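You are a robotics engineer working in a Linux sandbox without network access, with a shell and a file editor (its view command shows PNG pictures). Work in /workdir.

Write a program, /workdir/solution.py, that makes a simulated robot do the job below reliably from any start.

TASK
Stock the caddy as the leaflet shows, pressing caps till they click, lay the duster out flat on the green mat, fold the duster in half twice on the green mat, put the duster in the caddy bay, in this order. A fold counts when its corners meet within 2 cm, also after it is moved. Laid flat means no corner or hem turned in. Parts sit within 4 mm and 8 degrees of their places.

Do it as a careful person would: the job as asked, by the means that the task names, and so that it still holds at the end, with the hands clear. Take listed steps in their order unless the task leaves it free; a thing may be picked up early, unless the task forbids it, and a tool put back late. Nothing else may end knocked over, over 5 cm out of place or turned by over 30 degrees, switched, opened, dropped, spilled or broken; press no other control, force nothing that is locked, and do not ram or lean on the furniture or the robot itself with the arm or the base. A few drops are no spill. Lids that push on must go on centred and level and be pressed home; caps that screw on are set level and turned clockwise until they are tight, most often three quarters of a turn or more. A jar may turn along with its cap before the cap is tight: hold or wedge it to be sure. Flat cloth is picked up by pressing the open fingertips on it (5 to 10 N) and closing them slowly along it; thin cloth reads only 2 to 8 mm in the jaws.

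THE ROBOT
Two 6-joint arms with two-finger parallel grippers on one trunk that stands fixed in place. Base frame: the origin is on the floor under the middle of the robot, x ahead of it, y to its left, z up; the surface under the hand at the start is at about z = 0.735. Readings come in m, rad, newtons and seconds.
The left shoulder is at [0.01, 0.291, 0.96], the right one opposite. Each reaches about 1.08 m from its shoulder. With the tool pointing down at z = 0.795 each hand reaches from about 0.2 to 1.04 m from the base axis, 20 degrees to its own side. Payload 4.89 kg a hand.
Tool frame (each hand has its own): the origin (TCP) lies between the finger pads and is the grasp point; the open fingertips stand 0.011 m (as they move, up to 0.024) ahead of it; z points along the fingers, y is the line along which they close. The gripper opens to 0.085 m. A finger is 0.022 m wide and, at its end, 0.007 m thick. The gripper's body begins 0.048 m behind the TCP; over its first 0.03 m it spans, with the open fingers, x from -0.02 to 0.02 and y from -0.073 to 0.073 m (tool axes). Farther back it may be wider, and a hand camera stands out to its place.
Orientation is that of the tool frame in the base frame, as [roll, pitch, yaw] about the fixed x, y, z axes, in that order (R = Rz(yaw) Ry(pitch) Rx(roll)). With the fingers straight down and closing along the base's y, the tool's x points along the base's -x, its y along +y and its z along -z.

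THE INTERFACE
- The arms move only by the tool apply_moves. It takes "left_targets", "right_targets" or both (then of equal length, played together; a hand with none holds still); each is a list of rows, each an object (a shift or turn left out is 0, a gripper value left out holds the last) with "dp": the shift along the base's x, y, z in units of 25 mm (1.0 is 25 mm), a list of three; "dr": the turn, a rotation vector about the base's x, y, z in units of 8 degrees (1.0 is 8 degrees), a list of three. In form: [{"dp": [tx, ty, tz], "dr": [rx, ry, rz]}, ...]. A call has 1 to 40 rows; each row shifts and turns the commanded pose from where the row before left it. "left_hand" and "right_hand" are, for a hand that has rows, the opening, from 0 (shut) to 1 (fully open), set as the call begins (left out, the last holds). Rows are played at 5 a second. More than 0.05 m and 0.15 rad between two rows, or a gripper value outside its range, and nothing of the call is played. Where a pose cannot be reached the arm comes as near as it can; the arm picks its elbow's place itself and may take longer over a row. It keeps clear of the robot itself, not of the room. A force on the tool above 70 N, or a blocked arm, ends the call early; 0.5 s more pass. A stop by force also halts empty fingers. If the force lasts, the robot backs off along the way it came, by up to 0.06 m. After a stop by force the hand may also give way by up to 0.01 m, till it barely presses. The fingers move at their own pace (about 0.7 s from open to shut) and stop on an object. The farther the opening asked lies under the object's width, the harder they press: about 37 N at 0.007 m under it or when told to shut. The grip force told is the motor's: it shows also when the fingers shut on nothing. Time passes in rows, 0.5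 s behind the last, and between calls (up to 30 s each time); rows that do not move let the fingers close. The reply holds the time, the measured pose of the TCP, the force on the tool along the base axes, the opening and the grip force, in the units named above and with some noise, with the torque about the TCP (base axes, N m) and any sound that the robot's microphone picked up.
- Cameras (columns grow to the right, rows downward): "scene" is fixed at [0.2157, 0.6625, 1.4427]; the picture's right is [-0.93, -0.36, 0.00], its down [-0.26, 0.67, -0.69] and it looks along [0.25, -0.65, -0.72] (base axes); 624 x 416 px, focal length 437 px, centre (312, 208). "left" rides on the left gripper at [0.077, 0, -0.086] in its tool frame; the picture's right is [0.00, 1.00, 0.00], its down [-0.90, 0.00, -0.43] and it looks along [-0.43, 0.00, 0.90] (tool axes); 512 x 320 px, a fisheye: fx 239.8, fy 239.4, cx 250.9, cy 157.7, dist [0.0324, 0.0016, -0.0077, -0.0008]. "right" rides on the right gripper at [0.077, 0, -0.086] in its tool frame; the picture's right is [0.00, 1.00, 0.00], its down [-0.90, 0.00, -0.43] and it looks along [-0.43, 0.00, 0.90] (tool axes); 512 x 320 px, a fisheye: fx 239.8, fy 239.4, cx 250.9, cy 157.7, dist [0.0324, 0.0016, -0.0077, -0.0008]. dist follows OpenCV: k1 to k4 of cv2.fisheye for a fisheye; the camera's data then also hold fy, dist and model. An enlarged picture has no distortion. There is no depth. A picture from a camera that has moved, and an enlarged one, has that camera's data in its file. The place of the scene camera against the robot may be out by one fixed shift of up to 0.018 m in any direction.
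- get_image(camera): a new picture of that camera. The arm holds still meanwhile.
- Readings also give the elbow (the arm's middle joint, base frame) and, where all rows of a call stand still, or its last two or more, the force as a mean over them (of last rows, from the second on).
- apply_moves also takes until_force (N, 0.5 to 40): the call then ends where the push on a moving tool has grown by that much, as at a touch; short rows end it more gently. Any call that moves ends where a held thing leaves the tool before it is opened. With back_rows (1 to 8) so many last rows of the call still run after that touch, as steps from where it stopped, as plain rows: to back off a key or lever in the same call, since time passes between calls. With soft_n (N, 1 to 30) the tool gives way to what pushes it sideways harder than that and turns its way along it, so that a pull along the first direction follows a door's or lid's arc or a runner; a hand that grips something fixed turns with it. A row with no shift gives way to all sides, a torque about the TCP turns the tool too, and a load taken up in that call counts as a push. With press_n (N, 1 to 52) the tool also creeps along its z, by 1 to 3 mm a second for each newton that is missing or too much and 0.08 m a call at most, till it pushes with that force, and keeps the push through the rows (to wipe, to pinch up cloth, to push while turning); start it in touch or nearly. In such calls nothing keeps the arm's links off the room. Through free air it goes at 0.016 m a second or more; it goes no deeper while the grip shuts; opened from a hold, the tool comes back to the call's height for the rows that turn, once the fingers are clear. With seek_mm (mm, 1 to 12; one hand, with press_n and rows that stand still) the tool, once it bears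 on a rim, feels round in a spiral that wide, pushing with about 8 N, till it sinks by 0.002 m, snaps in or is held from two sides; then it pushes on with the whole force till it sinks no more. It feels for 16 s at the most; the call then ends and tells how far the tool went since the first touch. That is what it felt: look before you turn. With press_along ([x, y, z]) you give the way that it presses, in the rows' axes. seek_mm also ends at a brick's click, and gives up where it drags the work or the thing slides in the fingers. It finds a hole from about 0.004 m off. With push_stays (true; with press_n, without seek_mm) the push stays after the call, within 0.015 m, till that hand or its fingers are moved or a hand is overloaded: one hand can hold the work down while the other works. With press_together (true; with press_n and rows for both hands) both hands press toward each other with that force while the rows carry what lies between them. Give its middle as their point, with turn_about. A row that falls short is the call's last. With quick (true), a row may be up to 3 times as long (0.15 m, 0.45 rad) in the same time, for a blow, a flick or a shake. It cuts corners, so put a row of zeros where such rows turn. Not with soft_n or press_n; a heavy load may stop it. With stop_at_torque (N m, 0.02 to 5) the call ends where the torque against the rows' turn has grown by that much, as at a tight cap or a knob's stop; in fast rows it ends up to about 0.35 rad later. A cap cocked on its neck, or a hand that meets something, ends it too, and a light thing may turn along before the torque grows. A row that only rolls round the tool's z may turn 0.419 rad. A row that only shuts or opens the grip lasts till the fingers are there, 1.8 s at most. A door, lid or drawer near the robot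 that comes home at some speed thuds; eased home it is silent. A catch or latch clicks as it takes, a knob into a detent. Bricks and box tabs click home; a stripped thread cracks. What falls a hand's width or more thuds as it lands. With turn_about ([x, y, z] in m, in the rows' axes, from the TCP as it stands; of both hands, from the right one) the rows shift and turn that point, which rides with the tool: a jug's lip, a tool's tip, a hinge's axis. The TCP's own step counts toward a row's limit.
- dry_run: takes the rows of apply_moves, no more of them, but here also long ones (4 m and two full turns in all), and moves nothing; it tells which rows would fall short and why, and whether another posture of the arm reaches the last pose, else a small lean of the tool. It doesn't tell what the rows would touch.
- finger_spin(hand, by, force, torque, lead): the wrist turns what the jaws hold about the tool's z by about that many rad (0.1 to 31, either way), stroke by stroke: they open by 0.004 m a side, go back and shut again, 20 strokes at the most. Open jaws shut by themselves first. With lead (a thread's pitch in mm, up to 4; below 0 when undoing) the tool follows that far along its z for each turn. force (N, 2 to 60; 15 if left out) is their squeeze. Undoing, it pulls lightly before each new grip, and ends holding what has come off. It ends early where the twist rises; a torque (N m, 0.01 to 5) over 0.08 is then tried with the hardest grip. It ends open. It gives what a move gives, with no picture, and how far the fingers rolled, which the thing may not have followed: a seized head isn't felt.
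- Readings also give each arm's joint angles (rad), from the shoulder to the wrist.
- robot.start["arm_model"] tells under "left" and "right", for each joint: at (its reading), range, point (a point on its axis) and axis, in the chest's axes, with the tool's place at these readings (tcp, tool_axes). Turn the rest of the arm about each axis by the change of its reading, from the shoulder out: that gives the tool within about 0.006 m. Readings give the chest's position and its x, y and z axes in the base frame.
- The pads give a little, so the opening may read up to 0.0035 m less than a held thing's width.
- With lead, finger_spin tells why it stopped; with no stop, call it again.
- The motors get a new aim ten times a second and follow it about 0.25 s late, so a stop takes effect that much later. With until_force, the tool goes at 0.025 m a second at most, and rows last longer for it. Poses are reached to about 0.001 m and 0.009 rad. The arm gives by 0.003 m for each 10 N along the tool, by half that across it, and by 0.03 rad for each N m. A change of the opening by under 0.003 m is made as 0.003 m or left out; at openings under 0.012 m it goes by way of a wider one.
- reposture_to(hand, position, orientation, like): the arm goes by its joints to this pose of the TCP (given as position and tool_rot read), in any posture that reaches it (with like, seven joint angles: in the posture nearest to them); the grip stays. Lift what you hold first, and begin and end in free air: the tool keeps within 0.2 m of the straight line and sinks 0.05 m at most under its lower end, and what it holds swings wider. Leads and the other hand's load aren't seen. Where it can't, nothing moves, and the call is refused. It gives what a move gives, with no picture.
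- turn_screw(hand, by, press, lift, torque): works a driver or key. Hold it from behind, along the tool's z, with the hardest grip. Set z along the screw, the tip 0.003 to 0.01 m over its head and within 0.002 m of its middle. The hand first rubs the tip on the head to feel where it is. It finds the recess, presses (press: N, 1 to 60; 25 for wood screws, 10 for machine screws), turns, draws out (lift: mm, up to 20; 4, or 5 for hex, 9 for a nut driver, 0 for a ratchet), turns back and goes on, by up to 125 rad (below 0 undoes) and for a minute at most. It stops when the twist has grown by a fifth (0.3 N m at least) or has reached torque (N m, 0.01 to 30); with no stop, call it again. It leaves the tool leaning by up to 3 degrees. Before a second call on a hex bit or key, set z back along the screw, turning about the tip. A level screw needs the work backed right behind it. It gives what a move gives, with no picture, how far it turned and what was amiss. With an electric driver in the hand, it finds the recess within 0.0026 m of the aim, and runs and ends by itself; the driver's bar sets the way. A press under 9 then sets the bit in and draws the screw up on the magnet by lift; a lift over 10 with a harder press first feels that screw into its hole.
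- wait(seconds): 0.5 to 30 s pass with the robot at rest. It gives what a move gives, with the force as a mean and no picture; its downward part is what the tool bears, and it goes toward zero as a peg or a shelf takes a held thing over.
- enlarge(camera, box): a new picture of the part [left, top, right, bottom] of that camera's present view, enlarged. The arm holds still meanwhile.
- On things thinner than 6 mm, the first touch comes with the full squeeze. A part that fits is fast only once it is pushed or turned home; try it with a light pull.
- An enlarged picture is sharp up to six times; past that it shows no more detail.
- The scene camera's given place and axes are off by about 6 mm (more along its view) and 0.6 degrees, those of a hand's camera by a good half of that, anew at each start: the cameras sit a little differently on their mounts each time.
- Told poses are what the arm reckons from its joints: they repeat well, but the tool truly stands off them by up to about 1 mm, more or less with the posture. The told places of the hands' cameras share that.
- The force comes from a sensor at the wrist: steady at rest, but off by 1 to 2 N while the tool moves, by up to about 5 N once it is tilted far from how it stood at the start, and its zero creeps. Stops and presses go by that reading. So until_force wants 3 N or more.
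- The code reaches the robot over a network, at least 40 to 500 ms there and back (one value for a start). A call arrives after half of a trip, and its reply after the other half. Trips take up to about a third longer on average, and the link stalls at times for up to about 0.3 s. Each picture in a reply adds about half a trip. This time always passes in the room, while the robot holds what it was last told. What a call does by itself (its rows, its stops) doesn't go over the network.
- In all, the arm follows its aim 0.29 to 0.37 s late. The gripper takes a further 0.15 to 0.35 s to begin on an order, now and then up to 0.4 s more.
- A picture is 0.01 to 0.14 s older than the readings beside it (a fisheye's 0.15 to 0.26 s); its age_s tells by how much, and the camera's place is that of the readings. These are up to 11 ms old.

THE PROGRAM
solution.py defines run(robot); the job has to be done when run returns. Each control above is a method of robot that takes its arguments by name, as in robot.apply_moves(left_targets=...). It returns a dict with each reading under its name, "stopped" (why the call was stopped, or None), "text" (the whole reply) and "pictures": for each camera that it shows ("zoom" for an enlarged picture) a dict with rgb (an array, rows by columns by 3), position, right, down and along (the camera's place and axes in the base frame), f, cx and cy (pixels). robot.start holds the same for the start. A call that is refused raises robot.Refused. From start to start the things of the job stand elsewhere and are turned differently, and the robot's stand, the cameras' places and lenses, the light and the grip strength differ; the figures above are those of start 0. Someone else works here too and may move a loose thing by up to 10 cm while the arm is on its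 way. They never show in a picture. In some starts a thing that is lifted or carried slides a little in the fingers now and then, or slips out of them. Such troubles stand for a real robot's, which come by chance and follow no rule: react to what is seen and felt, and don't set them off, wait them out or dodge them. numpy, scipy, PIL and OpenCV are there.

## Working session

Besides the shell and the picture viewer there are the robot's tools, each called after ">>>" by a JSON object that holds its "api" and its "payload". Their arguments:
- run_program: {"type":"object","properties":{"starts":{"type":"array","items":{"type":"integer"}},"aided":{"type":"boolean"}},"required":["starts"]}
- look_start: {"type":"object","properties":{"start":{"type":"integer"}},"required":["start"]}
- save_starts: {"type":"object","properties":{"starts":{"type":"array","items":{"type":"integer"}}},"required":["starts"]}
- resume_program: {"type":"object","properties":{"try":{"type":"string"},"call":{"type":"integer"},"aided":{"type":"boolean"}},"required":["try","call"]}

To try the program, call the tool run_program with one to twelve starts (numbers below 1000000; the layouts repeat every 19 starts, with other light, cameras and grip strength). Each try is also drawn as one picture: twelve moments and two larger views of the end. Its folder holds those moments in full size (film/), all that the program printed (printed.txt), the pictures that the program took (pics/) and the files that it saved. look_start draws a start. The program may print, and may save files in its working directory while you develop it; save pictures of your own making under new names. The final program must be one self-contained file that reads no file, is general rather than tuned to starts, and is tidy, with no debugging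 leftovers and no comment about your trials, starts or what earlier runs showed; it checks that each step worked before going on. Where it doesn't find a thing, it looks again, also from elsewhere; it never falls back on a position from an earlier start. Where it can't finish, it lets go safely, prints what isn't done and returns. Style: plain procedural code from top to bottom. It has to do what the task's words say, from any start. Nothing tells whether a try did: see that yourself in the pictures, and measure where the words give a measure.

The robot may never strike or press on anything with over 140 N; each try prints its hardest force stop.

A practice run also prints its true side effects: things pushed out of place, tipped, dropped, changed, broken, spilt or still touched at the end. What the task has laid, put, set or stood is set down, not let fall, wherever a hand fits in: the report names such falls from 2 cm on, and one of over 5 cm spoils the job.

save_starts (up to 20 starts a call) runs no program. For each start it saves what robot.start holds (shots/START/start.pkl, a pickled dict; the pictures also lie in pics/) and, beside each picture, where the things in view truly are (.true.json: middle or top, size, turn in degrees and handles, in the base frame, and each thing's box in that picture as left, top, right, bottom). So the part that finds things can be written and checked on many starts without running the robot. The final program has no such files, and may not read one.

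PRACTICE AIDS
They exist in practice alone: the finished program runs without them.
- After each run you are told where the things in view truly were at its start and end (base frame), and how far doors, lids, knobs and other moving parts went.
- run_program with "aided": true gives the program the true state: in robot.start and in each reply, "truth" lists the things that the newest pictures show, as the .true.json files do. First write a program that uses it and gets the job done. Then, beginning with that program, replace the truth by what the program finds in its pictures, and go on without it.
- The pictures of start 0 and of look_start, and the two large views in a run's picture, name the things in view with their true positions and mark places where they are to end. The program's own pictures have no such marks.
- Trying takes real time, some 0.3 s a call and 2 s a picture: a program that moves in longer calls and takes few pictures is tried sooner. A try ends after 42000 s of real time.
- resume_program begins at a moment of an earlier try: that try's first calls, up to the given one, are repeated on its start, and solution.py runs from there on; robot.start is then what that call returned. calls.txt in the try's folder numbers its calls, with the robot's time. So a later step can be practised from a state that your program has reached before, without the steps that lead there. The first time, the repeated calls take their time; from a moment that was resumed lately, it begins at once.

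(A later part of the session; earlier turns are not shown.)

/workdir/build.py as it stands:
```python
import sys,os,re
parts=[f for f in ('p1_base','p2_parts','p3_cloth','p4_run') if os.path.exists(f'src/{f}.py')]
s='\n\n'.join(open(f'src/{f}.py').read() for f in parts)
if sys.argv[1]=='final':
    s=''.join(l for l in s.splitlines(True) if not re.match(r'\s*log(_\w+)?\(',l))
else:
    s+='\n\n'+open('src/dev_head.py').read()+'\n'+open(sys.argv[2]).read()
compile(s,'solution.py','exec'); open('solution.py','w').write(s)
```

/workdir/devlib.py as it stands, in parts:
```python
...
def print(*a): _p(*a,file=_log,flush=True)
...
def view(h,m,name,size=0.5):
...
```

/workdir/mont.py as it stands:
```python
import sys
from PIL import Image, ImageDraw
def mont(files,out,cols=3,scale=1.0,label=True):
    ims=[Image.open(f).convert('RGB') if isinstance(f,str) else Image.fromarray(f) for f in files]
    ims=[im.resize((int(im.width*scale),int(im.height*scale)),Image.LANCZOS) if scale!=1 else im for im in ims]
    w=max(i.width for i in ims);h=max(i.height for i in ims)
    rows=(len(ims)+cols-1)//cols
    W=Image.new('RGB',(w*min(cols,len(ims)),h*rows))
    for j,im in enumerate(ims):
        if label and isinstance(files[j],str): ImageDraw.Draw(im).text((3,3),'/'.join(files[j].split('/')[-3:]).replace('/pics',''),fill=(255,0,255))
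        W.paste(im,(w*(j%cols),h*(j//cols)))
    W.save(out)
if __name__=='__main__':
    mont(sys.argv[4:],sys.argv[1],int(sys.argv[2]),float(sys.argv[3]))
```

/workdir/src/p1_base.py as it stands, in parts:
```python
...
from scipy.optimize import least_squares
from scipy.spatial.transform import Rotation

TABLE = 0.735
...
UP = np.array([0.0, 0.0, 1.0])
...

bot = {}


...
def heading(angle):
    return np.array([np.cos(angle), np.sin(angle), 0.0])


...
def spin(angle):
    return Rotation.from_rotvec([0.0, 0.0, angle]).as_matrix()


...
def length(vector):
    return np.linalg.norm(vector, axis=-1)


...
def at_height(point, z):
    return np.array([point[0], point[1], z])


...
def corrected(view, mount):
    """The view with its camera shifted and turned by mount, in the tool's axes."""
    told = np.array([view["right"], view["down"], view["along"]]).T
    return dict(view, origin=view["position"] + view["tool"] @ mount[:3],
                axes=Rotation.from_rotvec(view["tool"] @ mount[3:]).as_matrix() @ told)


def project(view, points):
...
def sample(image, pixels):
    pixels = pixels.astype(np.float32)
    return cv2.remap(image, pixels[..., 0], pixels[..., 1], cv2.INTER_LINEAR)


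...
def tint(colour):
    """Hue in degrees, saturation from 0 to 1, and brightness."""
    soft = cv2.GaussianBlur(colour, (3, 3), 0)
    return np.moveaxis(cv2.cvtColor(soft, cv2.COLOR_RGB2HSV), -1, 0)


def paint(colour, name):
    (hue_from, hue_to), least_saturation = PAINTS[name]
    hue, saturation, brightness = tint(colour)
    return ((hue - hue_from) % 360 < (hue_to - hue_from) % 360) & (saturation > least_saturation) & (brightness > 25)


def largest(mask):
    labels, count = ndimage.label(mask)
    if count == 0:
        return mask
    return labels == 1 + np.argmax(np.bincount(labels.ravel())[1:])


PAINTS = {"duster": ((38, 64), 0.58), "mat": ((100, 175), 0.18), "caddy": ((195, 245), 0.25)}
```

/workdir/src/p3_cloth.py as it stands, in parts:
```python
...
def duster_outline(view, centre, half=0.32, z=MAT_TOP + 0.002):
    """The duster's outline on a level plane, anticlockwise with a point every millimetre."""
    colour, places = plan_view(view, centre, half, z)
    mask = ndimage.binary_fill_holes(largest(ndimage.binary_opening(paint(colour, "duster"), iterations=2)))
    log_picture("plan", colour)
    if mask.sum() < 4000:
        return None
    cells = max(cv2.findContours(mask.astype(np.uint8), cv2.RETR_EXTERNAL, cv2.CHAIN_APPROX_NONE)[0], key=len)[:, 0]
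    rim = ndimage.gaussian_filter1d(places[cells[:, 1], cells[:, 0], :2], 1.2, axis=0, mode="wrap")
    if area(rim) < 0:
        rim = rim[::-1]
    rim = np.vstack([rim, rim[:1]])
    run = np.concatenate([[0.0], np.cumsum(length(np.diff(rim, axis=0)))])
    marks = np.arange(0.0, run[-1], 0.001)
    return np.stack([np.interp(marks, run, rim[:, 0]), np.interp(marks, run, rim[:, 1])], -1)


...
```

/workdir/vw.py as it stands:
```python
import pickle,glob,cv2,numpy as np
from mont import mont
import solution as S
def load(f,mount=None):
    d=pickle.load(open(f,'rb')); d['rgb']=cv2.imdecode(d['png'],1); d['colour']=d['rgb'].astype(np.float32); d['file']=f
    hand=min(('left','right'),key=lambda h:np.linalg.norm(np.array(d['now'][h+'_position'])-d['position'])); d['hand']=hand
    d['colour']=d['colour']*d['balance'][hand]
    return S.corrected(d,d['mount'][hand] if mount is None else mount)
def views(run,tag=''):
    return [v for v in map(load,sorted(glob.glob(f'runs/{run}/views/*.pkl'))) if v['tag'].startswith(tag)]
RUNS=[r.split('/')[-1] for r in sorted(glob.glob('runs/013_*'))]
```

```bash
cd /workdir && python3 - <<'EOF'
s=open('src/p1_base.py').read()
a=s.index('def paint(')
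s=s[:a]+'''def paint(colour, name):
    hue, saturation, brightness = tint(colour)
    if name == "black":
        return brightness < 0.3 * np.percentile(brightness, 90)
    hue_from, hue_to, least, most = PAINTS[name]
    return ((hue - hue_from) % 360 < (hue_to - hue_from) % 360) & (least < saturation) & (saturation < most) & (brightness > 20)


def largest(mask):
    labels, count = ndimage.label(mask)
    if count == 0:
        return mask
    return labels == 1 + np.argmax(np.bincount(labels.ravel())[1:])


def on_level(view, pixel, z):
    """Where the line of sight through a pixel meets that height."""
    ray = view["axes"] @ [pixel[0] - view["cx"], pixel[1] - view["cy"], view["f"]]
    return view["origin"] + ray * (z - view["origin"][2]) / min(ray[2], -1e-6)
'''
s=s.replace('bot = {}\n','''# Hue from and to, in degrees, and the least and most saturation.
PAINTS = {"red": (345, 17, 0.45, 2), "orange": (17, 30, 0.62, 2), "brown": (25, 41, 0.42, 0.75),
          "yellow": (38, 64, 0.55, 2), "green": (78, 122, 0.40, 2), "mat": (112, 160, 0.17, 0.45),
          "teal": (160, 198, 0.25, 2), "blue": (198, 240, 0.20, 2)}

bot = {}
''').replace('from scipy.spatial.transform','from scipy.spatial import ConvexHull\nfrom scipy.spatial.transform')
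open('src/p1_base.py','w').write(s)
s=open('src/p3_cloth.py').read().replace('"duster")','"yellow")'); open('src/p3_cloth.py','w').write(s)
EOF
cat > src/p2_parts.py <<'EOF'
# ---------------------------------------------------------------- shapes of the rigid things

def turned(*pieces):
    """A round thing as convex pieces, each given by its paint and its (height, radius) steps in mm."""
    circle = np.array([heading(k * np.pi / 12) for k in range(24)])
    return [(name, np.vstack([r * circle + z * UP for z, r in steps]) / 1000) for name, *steps in pieces]


def block(xs, ys, zs):
    return np.array([[x, y, z] for x in xs for y in ys for z in zs]) / 1000


PARTS = {
    "bottle": dict(socket=0, grip=0.058, width=0.034, shape=turned(
        (None, (0, 17), (22, 17)), ("teal", (22, 17), (60, 17)), (None, (60, 17), (68, 17), (72.5, 13)),
        ("black", (72.5, 6.5), (82, 6.3), (88, 5)))),
    "bottle cap": dict(socket=0, onto="bottle", seat=0.0725, grip=0.028, width=0.027, shape=turned(
        ("teal", (0, 13.3), (21.5, 13.3), (25, 11.5)))),
    "tube": dict(socket=1, grip=0.055, width=0.028, shape=turned(
        (None, (0, 14), (23, 14)), ("red", (23, 14), (50, 14)), (None, (50, 14), (57, 14)),
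        (None, (57, 11.5), (64, 11.5), (70, 9)))),
    "tube cap": dict(socket=1, onto="tube", seat=0.057, grip=0.027, width=0.031, shape=turned(
        ("red", (0, 15.4), (18.5, 15.4), (20, 14.5)))),
    "brush": dict(socket=2, grip=0.071, width=0.021, shape=turned(
        ("brown", (0, 11), (39, 11)), ("brown", (39, 11), (42, 14), (45, 14)), (None, (45, 10.3), (56.5, 10.3)),
        ("black", (56.5, 10.2), (70, 10.2), (79, 9.3)))),
    "brush cap": dict(socket=2, onto="brush", seat=0.045, grip=0.036, width=0.028, shape=turned(
        ("green", (0, 14), (37.5, 14), (40, 12.5)))),
    "blower": dict(socket=3, grip=0.061, width=0.043, shape=turned(
        ("orange", (0, 13.3), (18, 13.3)),
        ("orange", (18, 13.3), (27, 18.5), (37, 21), (46, 21.5), (56, 19.8), (66, 15), (72.5, 4.5)),
        ("black", (72.5, 4.3), (104, 2)))),
}

# The caddy's own axes start under the middle of the bay, with x toward the sockets.
SOCKETS = np.array([[0.126, 0.076, 0.006], [0.126, 0.028, 0.006], [0.126, -0.016, 0.006], [0.126, -0.070, 0.006]])
CADDY = [("blue", block((-101, 101), (-101, 101), (0, 25.5))), ("blue", block((101, 150), (-101, 101), (0, 6))),
         *[("blue", turned((None, (0, radius), (14, radius)))[0][1] + socket)
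           for socket, radius in zip(SOCKETS, (21, 18, 15, 17.5))]]

# Ways in which a fit may shift and turn a thing.
SHIFT_X, SHIFT_Y, SHIFT_Z, TURN_X, TURN_Y, TURN_Z = np.eye(6)


# ---------------------------------------------------------------- fitting shapes to pictures

def thing(shape, place, axes):
    return {"shape": shape, "place": np.array(place, float), "axes": axes}


def nudged(item, change):
    return thing(item["shape"], item["place"] + change[:3], Rotation.from_rotvec(change[3:]).as_matrix() @ item["axes"])


def point_of(item, own):
    return item["place"] + own @ item["axes"].T


def paints_of(item):
    return sorted({name for name, _ in item["shape"] if name})


def mask_of(view, name):
    if name not in view:
        view[name] = paint(view["colour"], name)
    return view[name]


def beyond(view, item, name, pixels):
    """How far, in mm, each pixel lies outside what the thing would show of that paint."""
    eye = (view["origin"] - item["place"]) @ item["axes"][:, 2]
    outside = np.full(len(pixels), 1e3)
    for own_name, points in sorted(item["shape"], key=lambda piece: -abs(piece[1][:, 2].mean() - eye)):
        sides = ConvexHull(project(view, point_of(item, points))).equations
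        off = (pixels @ sides[:, :2].T + sides[:, 2]).max(1)
        outside = np.minimum(outside, off) if own_name == name else np.maximum(outside, -off)
    depth = (point_of(item, item["shape"][-1][1].mean(0) / 2) - view["origin"]) @ view["axes"][:, 2]
    return outside * 1000 * depth / view["f"]


def borders(view, item, within):
    """For each of the thing's paints, the pixels on that paint's border close to where it is expected."""
    found = []
    for name in paints_of(item):
        mask = mask_of(view, name)
        border = mask & ~ndimage.binary_erosion(mask, border_value=1)
        pixels = np.argwhere(border)[:, ::-1].astype(float)
        pixels = pixels[np.abs(beyond(view, item, name, pixels)) < within]
        found.append((name, pixels[::1 + len(pixels) // 300]))
    return found


def fit(views, item, freedoms, reach=8.0):
    """Move the thing, in the ways that it is free to, until its outlines lie on those in the pictures."""
    ways = np.array(freedoms) * [1e-3, 1e-3, 1e-3, 0.02, 0.02, 0.02]
    for within in (reach, reach / 2.5, reach / 6):
        seen = [(view, *border) for view in views for border in borders(view, item, within)]

        def misses(amounts):
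            moved = nudged(item, amounts @ ways)
            return np.concatenate([0.05 * amounts, *(beyond(view, moved, name, pixels) for view, name, pixels in seen)])

        best = least_squares(misses, np.zeros(len(ways)), loss="cauchy", f_scale=within / 4, max_nfev=12)
        item = nudged(item, best.x @ ways)
    return item


def likeness(view, item):
    """From 0 to 1, how well the picture shows the thing at that place."""
    corners = project(view, point_of(item, np.vstack([points for _, points in item["shape"]])))
    low, high = corners.min(0), corners.max(0)
    pixels = np.stack(np.meshgrid(*np.linspace(low - 0.2 * (high - low), high + 0.2 * (high - low), 48).T), -1).reshape(-1, 2)
    common = either = 0
    for name in paints_of(item):
        painted = sample(mask_of(view, name).astype(np.uint8), pixels[None])[0] > 0
        off = beyond(view, item, name, pixels)
        common += (painted & (off < 0)).sum()
        either += ((off < 0) | (painted & (off < 5))).sum()
    return common / max(either, 1)
EOF
echo "" > src/m_none.py; python3 build.py dev src/m_none.py
cat > cal.py <<'EOF'
from vw import *
import time
from scipy.optimize import least_squares
def truecaddy(v):
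    t=v['truth']; return S.thing(S.CADDY,S.at_height(t['caddy bay']['top'],.735),S.spin(np.radians(t['cleaning caddy']['yaw']+90)))
def calib(V,caddy):
    mount=np.zeros(6); spread=np.array([.003]*3+[.006]*3); cs=np.array([.02,.02,.001,.008,.008,.2])
    for within in (14,5,2):
        W=[S.corrected(v,mount) for v in V]
        seen=[S.borders(w,caddy,within)[0][1] for w in W]
        def f(x):
            c=S.nudged(caddy,x[6:]*cs)
            return np.concatenate([x[:6],x[6:]]+[S.beyond(S.corrected(v,x[:6]*spread),c,'blue',p)*1 for v,p in zip(V,seen)])
        r=least_squares(f,np.r_[mount/spread,np.zeros(6)],loss='cauchy',f_scale=within/4,max_nfev=15)
        mount=r.x[:6]*spread; caddy=S.nudged(caddy,r.x[6:]*cs)
    return mount,caddy,np.median(np.abs(r.fun))
if __name__=='__main__':
  for r in RUNS[:6]:
    for h in ('right','left'):
        V=views(r,'cal '+h); t=truecaddy(V[0]); t0=time.time(); m,c,e=calib(V,t)
        print(r,h,(m[:3]*1000).round(1),np.degrees(m[3:]).round(2),'err',((c['place']-t['place'])*1000).round(1),np.degrees(S.Rotation.from_matrix(c['axes']@t['axes'].T).as_rotvec()).round(2),round(e,2),round(time.time()-t0,1))
EOF
python3 cal.py
python3 - <<'EOF'
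from cal import *
V=views('013_start12','cal right'); m,c,e=calib(V,truecaddy(V[0]))
ims=[]
for v in V[:2]+V[3:]:
    v=S.corrected(v,m); s=5
    for z in (0.018,0.022):
        U,W=np.meshgrid(np.arange(160,90,-1/s),np.arange(110,-110,-1/s),indexing='ij')
        P=S.point_of(c,np.stack([U/1000,W/1000,U*0+z],-1)); im=cv2.normalize(S.sample(v['rgb'],S.project(v,P)).clip(0,190),None,0,255,cv2.NORM_MINMAX)
        for k,r in zip(S.SOCKETS*1000,(21,18,15,17.5)): cv2.circle(im,(int((110-k[1])*s),int((160-k[0])*s)),int(r*s),(255,0,0),1)
        ims.append(im)
mont(ims,'v/a.png',2,0.8)
EOF
```

```text
013_start10 right [ 1.7  1.6 -1.5] [ 0.15  0.21 -0.06] err [ 0.2  0.3 -1.8] [ 0.96  0.31 -0.36] 0.23 0.7
013_start10 left [ 0.3  1.  -2.4] [ 0.48 -0.38  0.57] err [-0.3  0.7 -3.5] [ 0.9   0.22 -0.54] 0.21 0.9
013_start11 right [-1.7  0.9  6.2] [-0.24 -0.52  0.85] err [-0.3 -0.  -0.9] [ 1.14  0.11 -0.33] 0.24 0.8
013_start11 left [ 0.6  0.3 -2.7] [-0.09 -0.14  0.68] err [-0.2  0.7 -3.7] [ 1.35 -0.24 -0.43] 0.24 0.6
013_start12 right [-1.9  1.1  8.4] [-0.01 -0.04  0.59] err [ 0.8  1.  -2.3] [ 0.96  0.41 -1.28] 0.22 0.6
013_start12 left [ 4.9 -2.1  3.5] [-0.13 -0.14 -0.13] err [ 0.4  0.9 -4.1] [ 0.58  0.26 -0.22] 0.28 0.8
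013_start14 right [ 6.4 -1.6  3.8] [-0.38 -0.22  0.01] err [ 1.2 -0.3 -5.2] [ 0.68  0.14 -0.06] 0.27 1.0
013_start14 left [-0.   0.6  1.4] [0.18 0.18 0.03] err [ 0.9 -0.2 -4.1] [0.43 0.02 0.12] 0.21 0.6
013_start15 right [-0.1 -1.2 -0.7] [-0.09 -0.32  1.09] err [-0.3  0.  -0.7] [ 0.97 -0.28 -0.45] 0.2 0.7
013_start15 left [ 0.2 -1.7 -1. ] [-0.03 -0.13  0.23] err [-0.3  0.4 -2.7] [ 0.77 -0.4   0.12] 0.22 0.6
013_start2 right [-2.   0.7  0.8] [ 0.02 -0.5   0.54] err [ 0.6 -0.  -1.4] [ 0.78 -0.09 -0.22] 0.22 0.6
013_start2 left [-2.8 -2.3  0.8] [ 0.07  0.08 -0.15] err [-0.5 -0.8 -3.1] [0.69 0.04 0.39] 0.24 0.8
```

View /workdir/v/a.png

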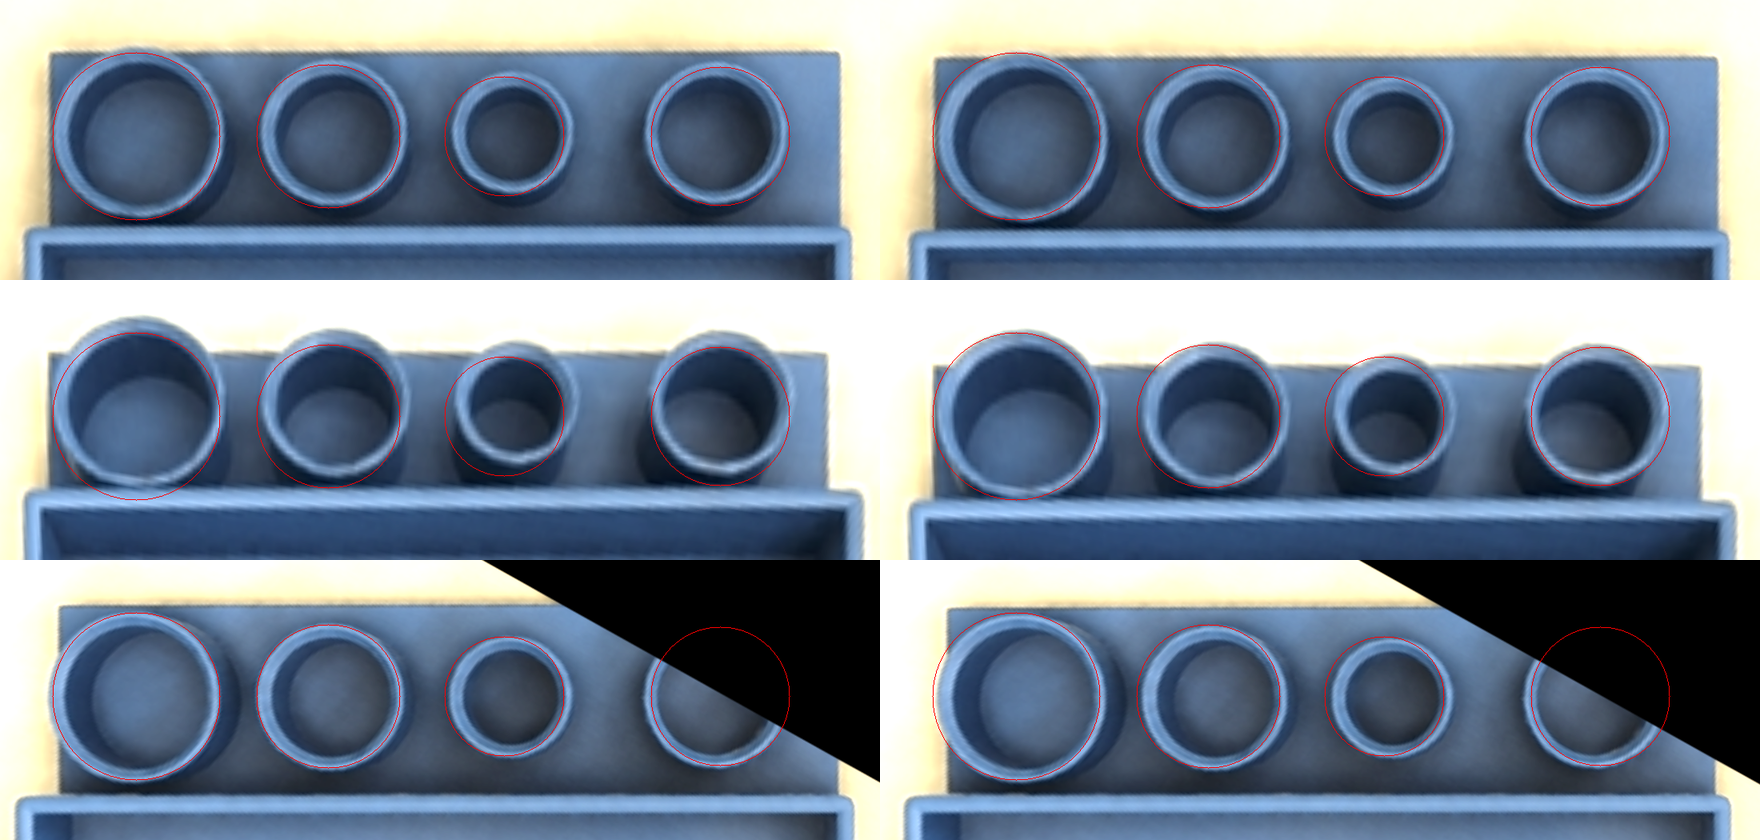

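```bash
cd /workdir && cat > cal.py <<'EOF'
from vw import *
import time
from scipy.optimize import least_squares
def model(d):
    a,top,pu,pv,pz,su,sz,lo=d
    soc=np.array([[su,75,0],[su,26.2,0],[su,-18.2,0],[su,-68.8,0]])/1000
    return [("blue",S.block((-a,a),(-a,a),(lo,top))),("blue",S.block((a,pu),(-pv,pv),(lo,pz)))]+[("blue",S.turned((None,(6,r),(sz,r)))[0][1]+k) for k,r in zip(soc,(21.8,18.4,15.2,17.8))]
D0=np.array([100.5,25.5,149.5,100.5,6,125.5,22,0.])
def truecaddy(v,d=D0):
    t=v['truth']; lift=0 if t['cleaning caddy']['foot_top_z'][1]<.762 else .001
    return S.thing(model(d),S.at_height(t['caddy bay']['top'],.735+lift),S.spin(np.radians(t['cleaning caddy']['yaw']+90)))
def calib(V,caddy,free=False):
    mount=np.zeros(6); spread=np.array([.003]*3+[.006]*3); cs=np.array([.02,.02,.0,.008,.008,.2]); d=D0.copy(); sw=0
    for within in (14,5,2):
        W=[S.corrected(v,mount) for v in V]
        seen=[S.borders(w,caddy,within)[0][1] for w in W]
        def f(x):
            c=S.nudged(caddy,x[6:12]*cs)
            if free: c['shape']=model(D0+x[13:])
            return np.concatenate([x[:12]*.3,x[13:]*.1]+[S.beyond(S.corrected(v,x[:6]*spread),c,'blue',p)-x[12]*S.length(v['position']-c['place'])/v['f']*1000 for v,p in zip(V,seen)])
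        r=least_squares(f,np.r_[mount/spread,np.zeros(6),sw,(d-D0) if free else []],loss='cauchy',f_scale=within/4,max_nfev=15)
        mount=r.x[:6]*spread; caddy=S.nudged(caddy,r.x[6:12]*cs); sw=r.x[12]
        if free: d=D0+r.x[13:]; caddy['shape']=model(d)
    return mount,caddy,np.median(np.abs(r.fun)),sw,d
if __name__=='__main__':
  out=[];E=[]
  for r in RUNS:
    for h in ('right','left'):
        V=views(r,'cal '+h); t=truecaddy(V[0]); m,c,e,sw,d=calib(V,t,True); out.append([*d,sw,e])
  print(np.median(out,0).round(2),np.std(out,0).round(2))
EOF
python3 cal.py
```

```text
[101.22  24.36 150.05 101.07   4.21 126.05  18.32   0.    -0.94   0.19] [0.31 1.17 0.33 0.35 1.55 0.71 1.81 2.95 0.5  0.05]
```

```bash
cd /workdir && sed -i 's/^D0=.*/D0=np.array([101,24.8,150,101,5,126,20,0.])/' cal.py && python3 - <<'EOF'
from cal import *
E=[]; acc={z:[] for z in (0.006,0.020,0.022,0.024)}; s=6
U,W=np.meshgrid(np.arange(155,95,-1/s),np.arange(105,-105,-1/s),indexing='ij')
M={}
for r in RUNS:
    C={}
    for h in ('right','left'):
        V=views(r,'cal '+h); t=truecaddy(V[0]); m,c,e,sw,d=calib(V,t); C[h]=c; M[r,h]=m
        E.append([*(c['place']-t['place'])[:2]*1000,*np.degrees(S.Rotation.from_matrix(c['axes']@t['axes'].T).as_rotvec()),sw,*m[:3]*1000,*np.degrees(m[3:])])
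        for v in V:
            v=S.corrected(v,m)
            for z in acc:
                P=S.point_of(c,np.stack([U/1000,W/1000,U*0+z],-1)); p=S.project(v,P)
                if p.min()>0 and p.max()<511: im=S.sample(v['colour'],p)[...,2]; acc[z].append(np.minimum(im/np.median(im),1.8))
    print(r[9:],((C['left']['place']-C['right']['place'])[:2]*1000).round(1),np.degrees(S.Rotation.from_matrix(C['left']['axes']@C['right']['axes'].T).as_rotvec()).round(2),end=' | ')
print(); print(np.mean(E,0).round(2),np.std(E,0).round(2))
pickle.dump(M,open('mounts.pkl','wb'))
ims=[]
for z in acc:
    a=np.mean(acc[z],0); im=cv2.cvtColor(cv2.normalize(a,None,0,255,cv2.NORM_MINMAX).astype(np.uint8),cv2.COLOR_GRAY2RGB)
    for k,r in zip((75,26.2,-18.2,-68.8),(21.8,18.4,15.2,17.8)): cv2.circle(im,(int((105-k)*s),int((155-126)*s)),int(r*s),(255,0,0),1)
    ims.append(im)
    if z==0.022:
        for k,r in zip((75,26.2,-18.2,-68.8),(21.8,18.4,15.2,17.8)):
            th=np.arange(60)*np.pi/30; rr=np.arange(r-7,r+3,.1)
            best=None
            for du in np.arange(-2,2,.1):
              for dv in np.arange(-2,2,.1):
                px=np.stack([(105-k-dv+rr[:,None]*np.cos(th))*s,(155-126-du+rr[:,None]*np.sin(th))*s],-1); pr=S.sample(a.astype(np.float32),px).mean(1)
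                if best is None or pr.std()>best[0]: best=(pr.std(),du,dv,pr)
            g=np.gradient(best[3]); print(round(126+best[1],1),round(k+best[2],1),'in',rr[g.argmax()].round(1),'out',rr[g.argmin()].round(1))
mont(ims[1:],'v/a.png',1,0.8)
EOF
```

```text
10 [-0.3  0.3] [ 0.04 -0.05 -0.41] | 11 [0.2 0.7] [ 0.19 -0.27 -0.13] | 12 [-0.4 -0.2] [-0.22 -0.19  1.  ] | 14 [-0.4 -0.1] [-0.2   0.06 -0.33] | 15 [0.1 0.4] [-0.21 -0.01  0.69] | 2 [-1.1 -0.7] [ 0.02 -0.02  0.65] | 24 [ 0.5 -0.1] [-0.18 -0.02  0.25] | 28 [-0.4 -0.7] [ 0.24  0.18 -0.65] | 3 [-0.1  0.2] [-0.02 -0.19 -0.65] | 32 [-0.1 -0.2] [ 0.13  0.16 -0.46] | 35 [0.1 1. ] [-0.04 -0.5  -0.12] | 7 [0.4 0.6] [0.03 0.18 0.25] | 
[ 0.13  0.39  0.87  0.11 -0.26 -0.64 -0.97  0.45  0.   -0.05  0.07  0.3 ] [0.5  0.66 0.22 0.24 0.58 0.28 2.24 1.46 3.6  0.17 0.25 0.54]
124.9 73.7 in 17.6 out 20.7
125.2 25.7 in 14.5 out 17.9
125.2 -18.3 in 11.6 out 14.9
125.2 -68.3 in 14.0 out 17.4
```

View /workdir/v/a.png

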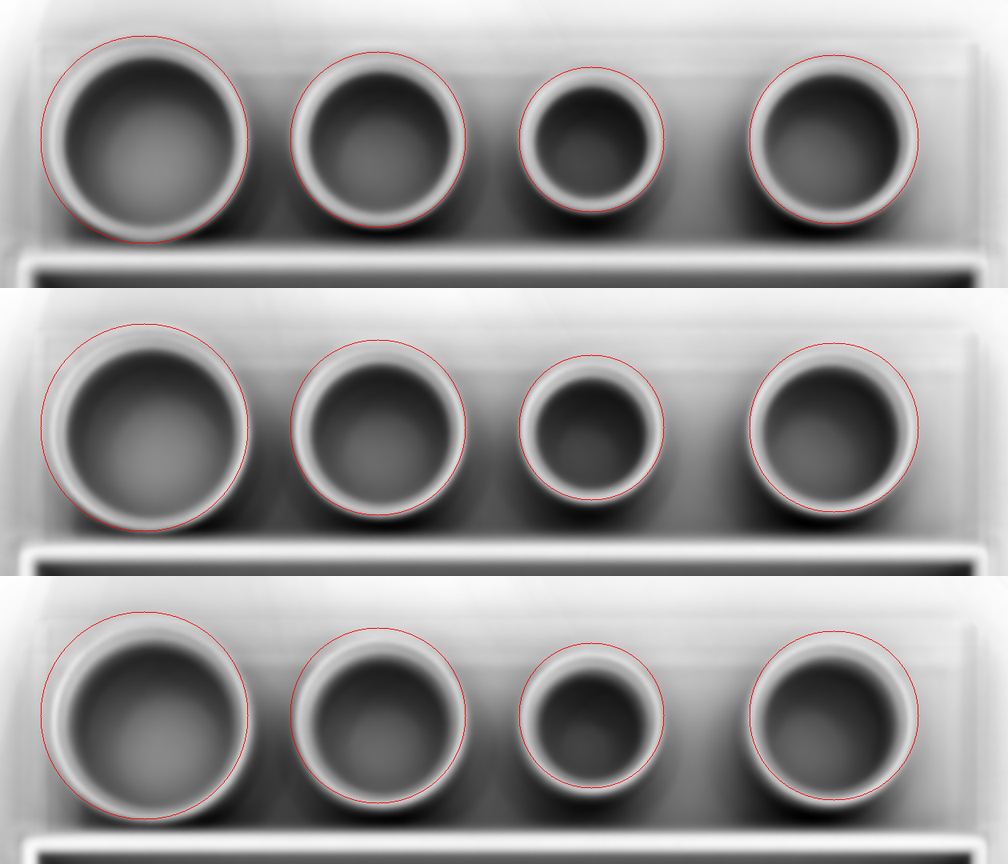

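```bash
cd /workdir && python3 - <<'EOF'
s=open('src/p2_parts.py').read()
a=s.index('SOCKETS = '); b=s.index('# Ways in which')
s=s[:a]+'''SOCKETS = np.array([[125.7, 74.0, 6.0], [125.7, 26.0, 6.0], [125.7, -18.2, 6.0], [125.7, -68.3, 6.0]]) / 1000
SOCKET_DEPTH = 0.014
CADDY = [("blue", block((-101, 101), (-101, 101), (0, 24.8))), ("blue", block((101, 150), (-101, 101), (0, 5))),
         *[("blue", turned((None, (0, radius), (14, radius)))[0][1] + socket)
           for socket, radius in zip(SOCKETS, (21, 18, 15, 17.5))]]

'''+s[b:]
s=s.replace('''        border = mask & ~ndimage.binary_erosion(mask, border_value=1)
''','''        border = ndimage.binary_dilation(mask) & ~ndimage.binary_erosion(mask, border_value=1)
''')
s+='''

def floor_at(point):
    """The height of the table, or of the bay's floor if the point is over it."""
    caddy = bot["caddy"]
    own = (point - caddy["place"]) @ caddy["axes"]
    return caddy["place"][2] + 0.006 if np.abs(own[:2]).max() < 0.096 else TABLE


def lying_axes(way):
    return np.array([-UP, heading(way + np.pi / 2), heading(way)]).T


def stands(item):
    return item["axes"][2, 2] > 0.7


def lies(item):
    return abs(item["axes"][2, 2]) < 0.7


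def refit(view, item, reach=8.0):
    """The part fitted anew where it rests, with its likeness."""
    item = fit([view], item, [SHIFT_X, SHIFT_Y, TURN_Z] if lies(item) else [SHIFT_X, SHIFT_Y], reach)
    return dict(item, likeness=likeness(view, item))


def sightings(view, name):
    """Every patch of the part's paint, taken as that part standing and as that part lying."""
    shape = PARTS[name]["shape"]
    main = next(paint_name for paint_name, _ in shape if paint_name)
    painted = np.vstack([points for paint_name, points in shape if paint_name == main])
    middle, radius = painted[:, 2].mean(), painted[:, 0].max()
    labels, count = ndimage.label(ndimage.binary_closing(mask_of(view, main), iterations=3))
    found = []
    for k in range(1, count + 1):
        pixels = np.argwhere(labels == k)[:, ::-1]
        spot = on_level(view, pixels.mean(0), TABLE + middle)
        size = len(pixels) * (length(spot - view["origin"]) / view["f"]) ** 2
        if not 0.8e-4 < size < 35e-4:
            continue
        floor = floor_at(spot)
        upright = thing(shape, on_level(view, pixels.mean(0), floor + middle) - middle * UP, np.eye(3))
        fallen = [thing(shape, on_level(view, pixels.mean(0), floor + radius) - middle * heading(way), lying_axes(way))
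                  for way in np.arange(12) * np.pi / 6]
        found += [refit(view, upright), refit(view, max(fallen, key=lambda item: likeness(view, item)))]
    return found
'''
open('src/p2_parts.py','w').write(s)
EOF
python3 build.py dev src/m_none.py
cat > t_find.py <<'EOF'
from vw import *
import time
M=pickle.load(open('mounts.pkl','rb'))
N={'bottle':'cleaner bottle','tube':'swab tube','brush':'dusting brush','blower':'air blower','bottle cap':'bottle cap','tube cap':'tube cap','brush cap':'brush cap'}
def prep(r,tag):
    c=views(r,'cal right')[0]; m=S.paint(c['colour'],'blue'); q=np.median(c['colour'][m],0); g=np.array([.737,1,1.328])/(q/q[1]); g=g.astype(np.float32)
    V=[S.corrected(v,M[r,'right']) for v in views(r,tag)]
    for v in V: v['colour']=v['colour']*g
    return V
S.bot['caddy']=S.thing(S.CADDY,[5,5,0],np.eye(3))
def mid(i): return S.point_of(i,np.array([0,0,i['shape'][-1][1][:,2].max()/2]))
if __name__=='__main__':
  for n,tn in N.items():
    E=[];L=[];W=[];G=[];B=[]
    for r in RUNS:
        v=prep(r,'hover '+tn)[0]; t=np.array(v['truth'][tn]['centre'])
        F=[f for f in S.sightings(v,n) if S.length(mid(f)-t)<.04]
        right=[f for f in F if S.lies(f)==(n=='brush cap')]; wrong=[f for f in F if S.lies(f)!=(n=='brush cap')]
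        f=max(right,key=lambda f:f['likeness']); E.append(((mid(f)-t)@v['tool'])[:2]*1000); L.append(f['likeness']); W.append(max(f['likeness'] for f in wrong))
        F=[f for v in prep(r,'survey') for f in S.sightings(v,n)]
        ok=lambda f:S.length(mid(f)-t)<.006 and S.lies(f)==(n=='brush cap')
        G.append(max([f['likeness'] for f in F if ok(f)]+[0])); B.append(max([f['likeness'] for f in F if S.length(mid(f)-t)>.04]+[0]))
    print(n,'err',np.mean(E,0).round(2),np.std(E,0).round(2),'like',min(L).round(2),np.median(L).round(2),'wrong',max(W).round(2),'margin',(np.array(L)-W).min().round(2),'| survey',np.sort(G)[[0,1,6]].round(2),'other',np.sort(B)[[6,-1]].round(2))
EOF
time python3 t_find.py
```

```text
bottle err [5.94 0.21] [0.53 1.37] like 0.19 0.25 wrong 0.26 margin -0.04 | survey [0. 0. 0.] other [0.43 0.47]
tube err [ 4.66 -0.19] [0.68 1.29] like 0.16 0.2 wrong 0.18 margin 0.01 | survey [0. 0. 0.] other [0.84 0.86]
brush err [-0.07 -0.1 ] [0.47 0.43] like 0.83 0.86 wrong 0.34 margin 0.49 | survey [0.47 0.73 0.84] other [0.13 0.26]
blower err [-0.22 -0.59] [0.63 0.83] like 0.9 0.91 wrong 0.62 margin 0.28 | survey [0.   0.82 0.92] other [0.   0.92]
bottle cap err [-0.17 -0.17] [0.78 0.56] like 0.83 0.84 wrong 0.85 margin -0.01 | survey [0.   0.78 0.85] other [0.46 0.73]
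tube cap err [-0.41 -0.06] [1.06 0.54] like 0.88 0.89 wrong 0.88 margin 0.0 | survey [0.81 0.85 0.9 ] other [0.31 0.67]
brush cap err [-0.4  -0.06] [0.88 0.5 ] like 0.83 0.93 wrong 0.78 margin 0.15 | survey [0.89 0.89 0.92] other [0.   0.42]
real	2m3.852s
user	2m2.980s
sys	0m2.802s
```

```bash
cd /workdir && python3 - <<'EOF'
s=open('src/p2_parts.py').read()
a=s.index('def likeness(')
s=s[:a]+'''def pixels_round(view, item):
    corners = project(view, point_of(item, np.vstack([points for _, points in item["shape"]])))
    low, high = corners.min(0), corners.max(0)
    return np.stack(np.meshgrid(*np.linspace(1.2 * low - 0.2 * high, 1.2 * high - 0.2 * low, 48).T), -1).reshape(-1, 2)


def likeness(views, item):
    """From 0 to 1, how well the pictures show the thing at that place."""
    common = either = 0
    for view in views:
        pixels = pixels_round(view, item)
        for name in paints_of(item):
            painted = sample(mask_of(view, name).astype(np.uint8), pixels[None])[0] > 0
            off = beyond(view, item, name, pixels)
            common += (painted & (off < 0)).sum()
            either += ((off < 0) | (painted & (off < 5))).sum()
    return common / max(either, 1)


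def floor_at(point):
    """The height of the table, or of the bay's floor if the point is over it."""
    caddy = bot["caddy"]
    own = (point - caddy["place"]) @ caddy["axes"]
    return caddy["place"][2] + 0.006 if np.abs(own[:2]).max() < 0.096 else TABLE


def lying_axes(way):
    return np.array([-UP, heading(way + np.pi / 2), heading(way)]).T


def lies(item):
    return abs(item["axes"][2, 2]) < 0.7


def middle_of(item):
    return point_of(item, item["shape"][-1][1][:, 2].max() / 2 * UP)


def refit(views, item, reach=8.0):
    """The part fitted anew where it rests, with its likeness."""
    item = fit(views, item, [SHIFT_X, SHIFT_Y, TURN_Z] if lies(item) else [SHIFT_X, SHIFT_Y], reach)
    return dict(item, likeness=likeness(views, item))


def centred_on(view, item, name, pixel):
    """The thing slid along the table until what it shows of that paint is centred on the pixel."""
    pixels = pixels_round(view, item)
    shown = pixels[beyond(view, item, name, pixels) < 0.5]
    if len(shown) == 0:
        return item
    z = middle_of(item)[2]
    return dict(item, place=item["place"] + on_level(view, pixel, z) - on_level(view, shown.mean(0), z))


def sightings(views, name):
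    """Every patch of the part's paint in the first view, taken as that part standing and as that part lying."""
    view, shape = views[0], PARTS[name]["shape"]
    main = next(paint_name for paint_name, _ in shape if paint_name)
    height, radius = shape[-1][1][:, 2].max(), max(points[:, 0].max() for _, points in shape)
    labels, count = ndimage.label(ndimage.binary_closing(mask_of(view, main), iterations=3))
    found = []
    for k in range(1, count + 1):
        pixels = np.argwhere(labels == k)[:, ::-1]
        spot = on_level(view, pixels.mean(0), TABLE + height / 2)
        if not 0.6e-4 < len(pixels) * (length(spot - view["origin"]) / view["f"]) ** 2 < 35e-4:
            continue
        foot = at_height(spot, floor_at(spot))
        guesses = [thing(shape, foot + radius * UP - height / 2 * heading(way), lying_axes(way))
                   for way in np.arange(12) * np.pi / 6]
        upright, *fallen = [centred_on(view, item, main, pixels.mean(0)) for item in [thing(shape, foot, np.eye(3)), *guesses]]
        found += [refit(views, upright), refit(views, max(fallen, key=lambda item: likeness(views, item)))]
    return found
'''
open('src/p2_parts.py','w').write(s)
s=open('t_find.py').read()
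s=s.replace("S.sightings(v,n) if S.length(mid","S.sightings([v]+prep(r,'over '+tn),n) if S.length(mid").replace("S.sightings(v,n)]","S.sightings([v],n)]")
s=s.replace("    print(n,'err'","        if G[-1]<.5: print('   ',r,n,t,[(mid(f).round(3),S.lies(f),f['likeness'].round(2)) for f in F if f['likeness']>.4])\n    print(n,'err'").replace("(np.array(L)-W).min().round(2)","np.sort(np.array(L)-W)[[0,8]].round(2)")
open('t_find.py','w').write(s)
EOF
python3 build.py dev src/m_none.py; time python3 t_find.py
```

```text
    013_start2 bottle [ 0.577 -0.262  0.779] [(array([ 0.671, -0.326,  0.779]), np.False_, np.float64(0.4)), (array([ 0.673, -0.322,  0.752]), np.True_, np.float64(0.41)), (array([ 0.669, -0.335,  0.752]), np.True_, np.float64(0.5))]
    013_start24 bottle [ 0.514 -0.304  0.779] [(array([ 0.697, -0.274,  0.752]), np.True_, np.float64(0.45)), (array([ 0.694, -0.278,  0.779]), np.False_, np.float64(0.4)), (array([ 0.693, -0.277,  0.752]), np.True_, np.float64(0.53))]
bottle err [-0.26 -0.38] [0.76 0.99] like 0.59 0.68 wrong 0.27 margin [0.43 0.48] | survey [0.   0.39 0.62] other [0.48 0.53]
    013_start35 tube [ 0.314 -0.276  0.77 ] [(array([ 0.386, -0.425,  0.77 ]), np.False_, np.float64(0.6)), (array([ 0.392, -0.426,  0.749]), np.True_, np.float64(0.85))]
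    013_start7 tube [ 0.334 -0.25   0.77 ] [(array([ 0.348, -0.373,  0.77 ]), np.False_, np.float64(0.47)), (array([ 0.352, -0.375,  0.749]), np.True_, np.float64(0.84)), (array([ 0.328, -0.829,  0.749]), np.True_, np.float64(0.42))]
tube err [ 0.16 -0.28] [0.61 0.73] like 0.71 0.76 wrong 0.19 margin [0.53 0.64] | survey [0.   0.15 0.72] other [0.84 0.85]
    013_start2 brush [ 0.528 -0.29   0.775] [(array([ 0.528, -0.291,  0.775]), np.False_, np.float64(0.47))]
brush err [-0.08 -0.1 ] [0.45 0.42] like 0.78 0.84 wrong 0.28 margin [0.55 0.61] | survey [0.47 0.73 0.84] other [0.1  0.28]
    013_start11 blower [ 0.541 -0.282  0.787] []
blower err [-0.19 -0.57] [0.55 0.76] like 0.81 0.9 wrong 0.61 margin [0.29 0.31] | survey [0.   0.82 0.92] other [0.03 0.92]
    013_start12 bottle cap [ 0.57  -0.284  0.747] [(array([ 0.522, -0.392,  0.747]), np.False_, np.float64(0.47)), (array([ 0.518, -0.39 ,  0.748]), np.True_, np.float64(0.57))]
bottle cap err [-0.17 -0.18] [0.73 0.56] like 0.83 0.85 wrong 0.85 margin [-0.    0.03] | survey [0.   0.79 0.85] other [0.48 0.72]
tube cap err [-0.35 -0.11] [1.06 0.48] like 0.88 0.91 wrong 0.87 margin [0.01 0.1 ] | survey [0.81 0.85 0.9 ] other [0.3  0.68]
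brush cap err [-0.42 -0.07] [0.51 0.46] like 0.84 0.93 wrong 0.78 margin [0.16 0.26] | survey [0.89 0.89 0.92] other [0.   0.43]
real	2m39.226s
user	2m37.826s
sys	0m3.872s
```

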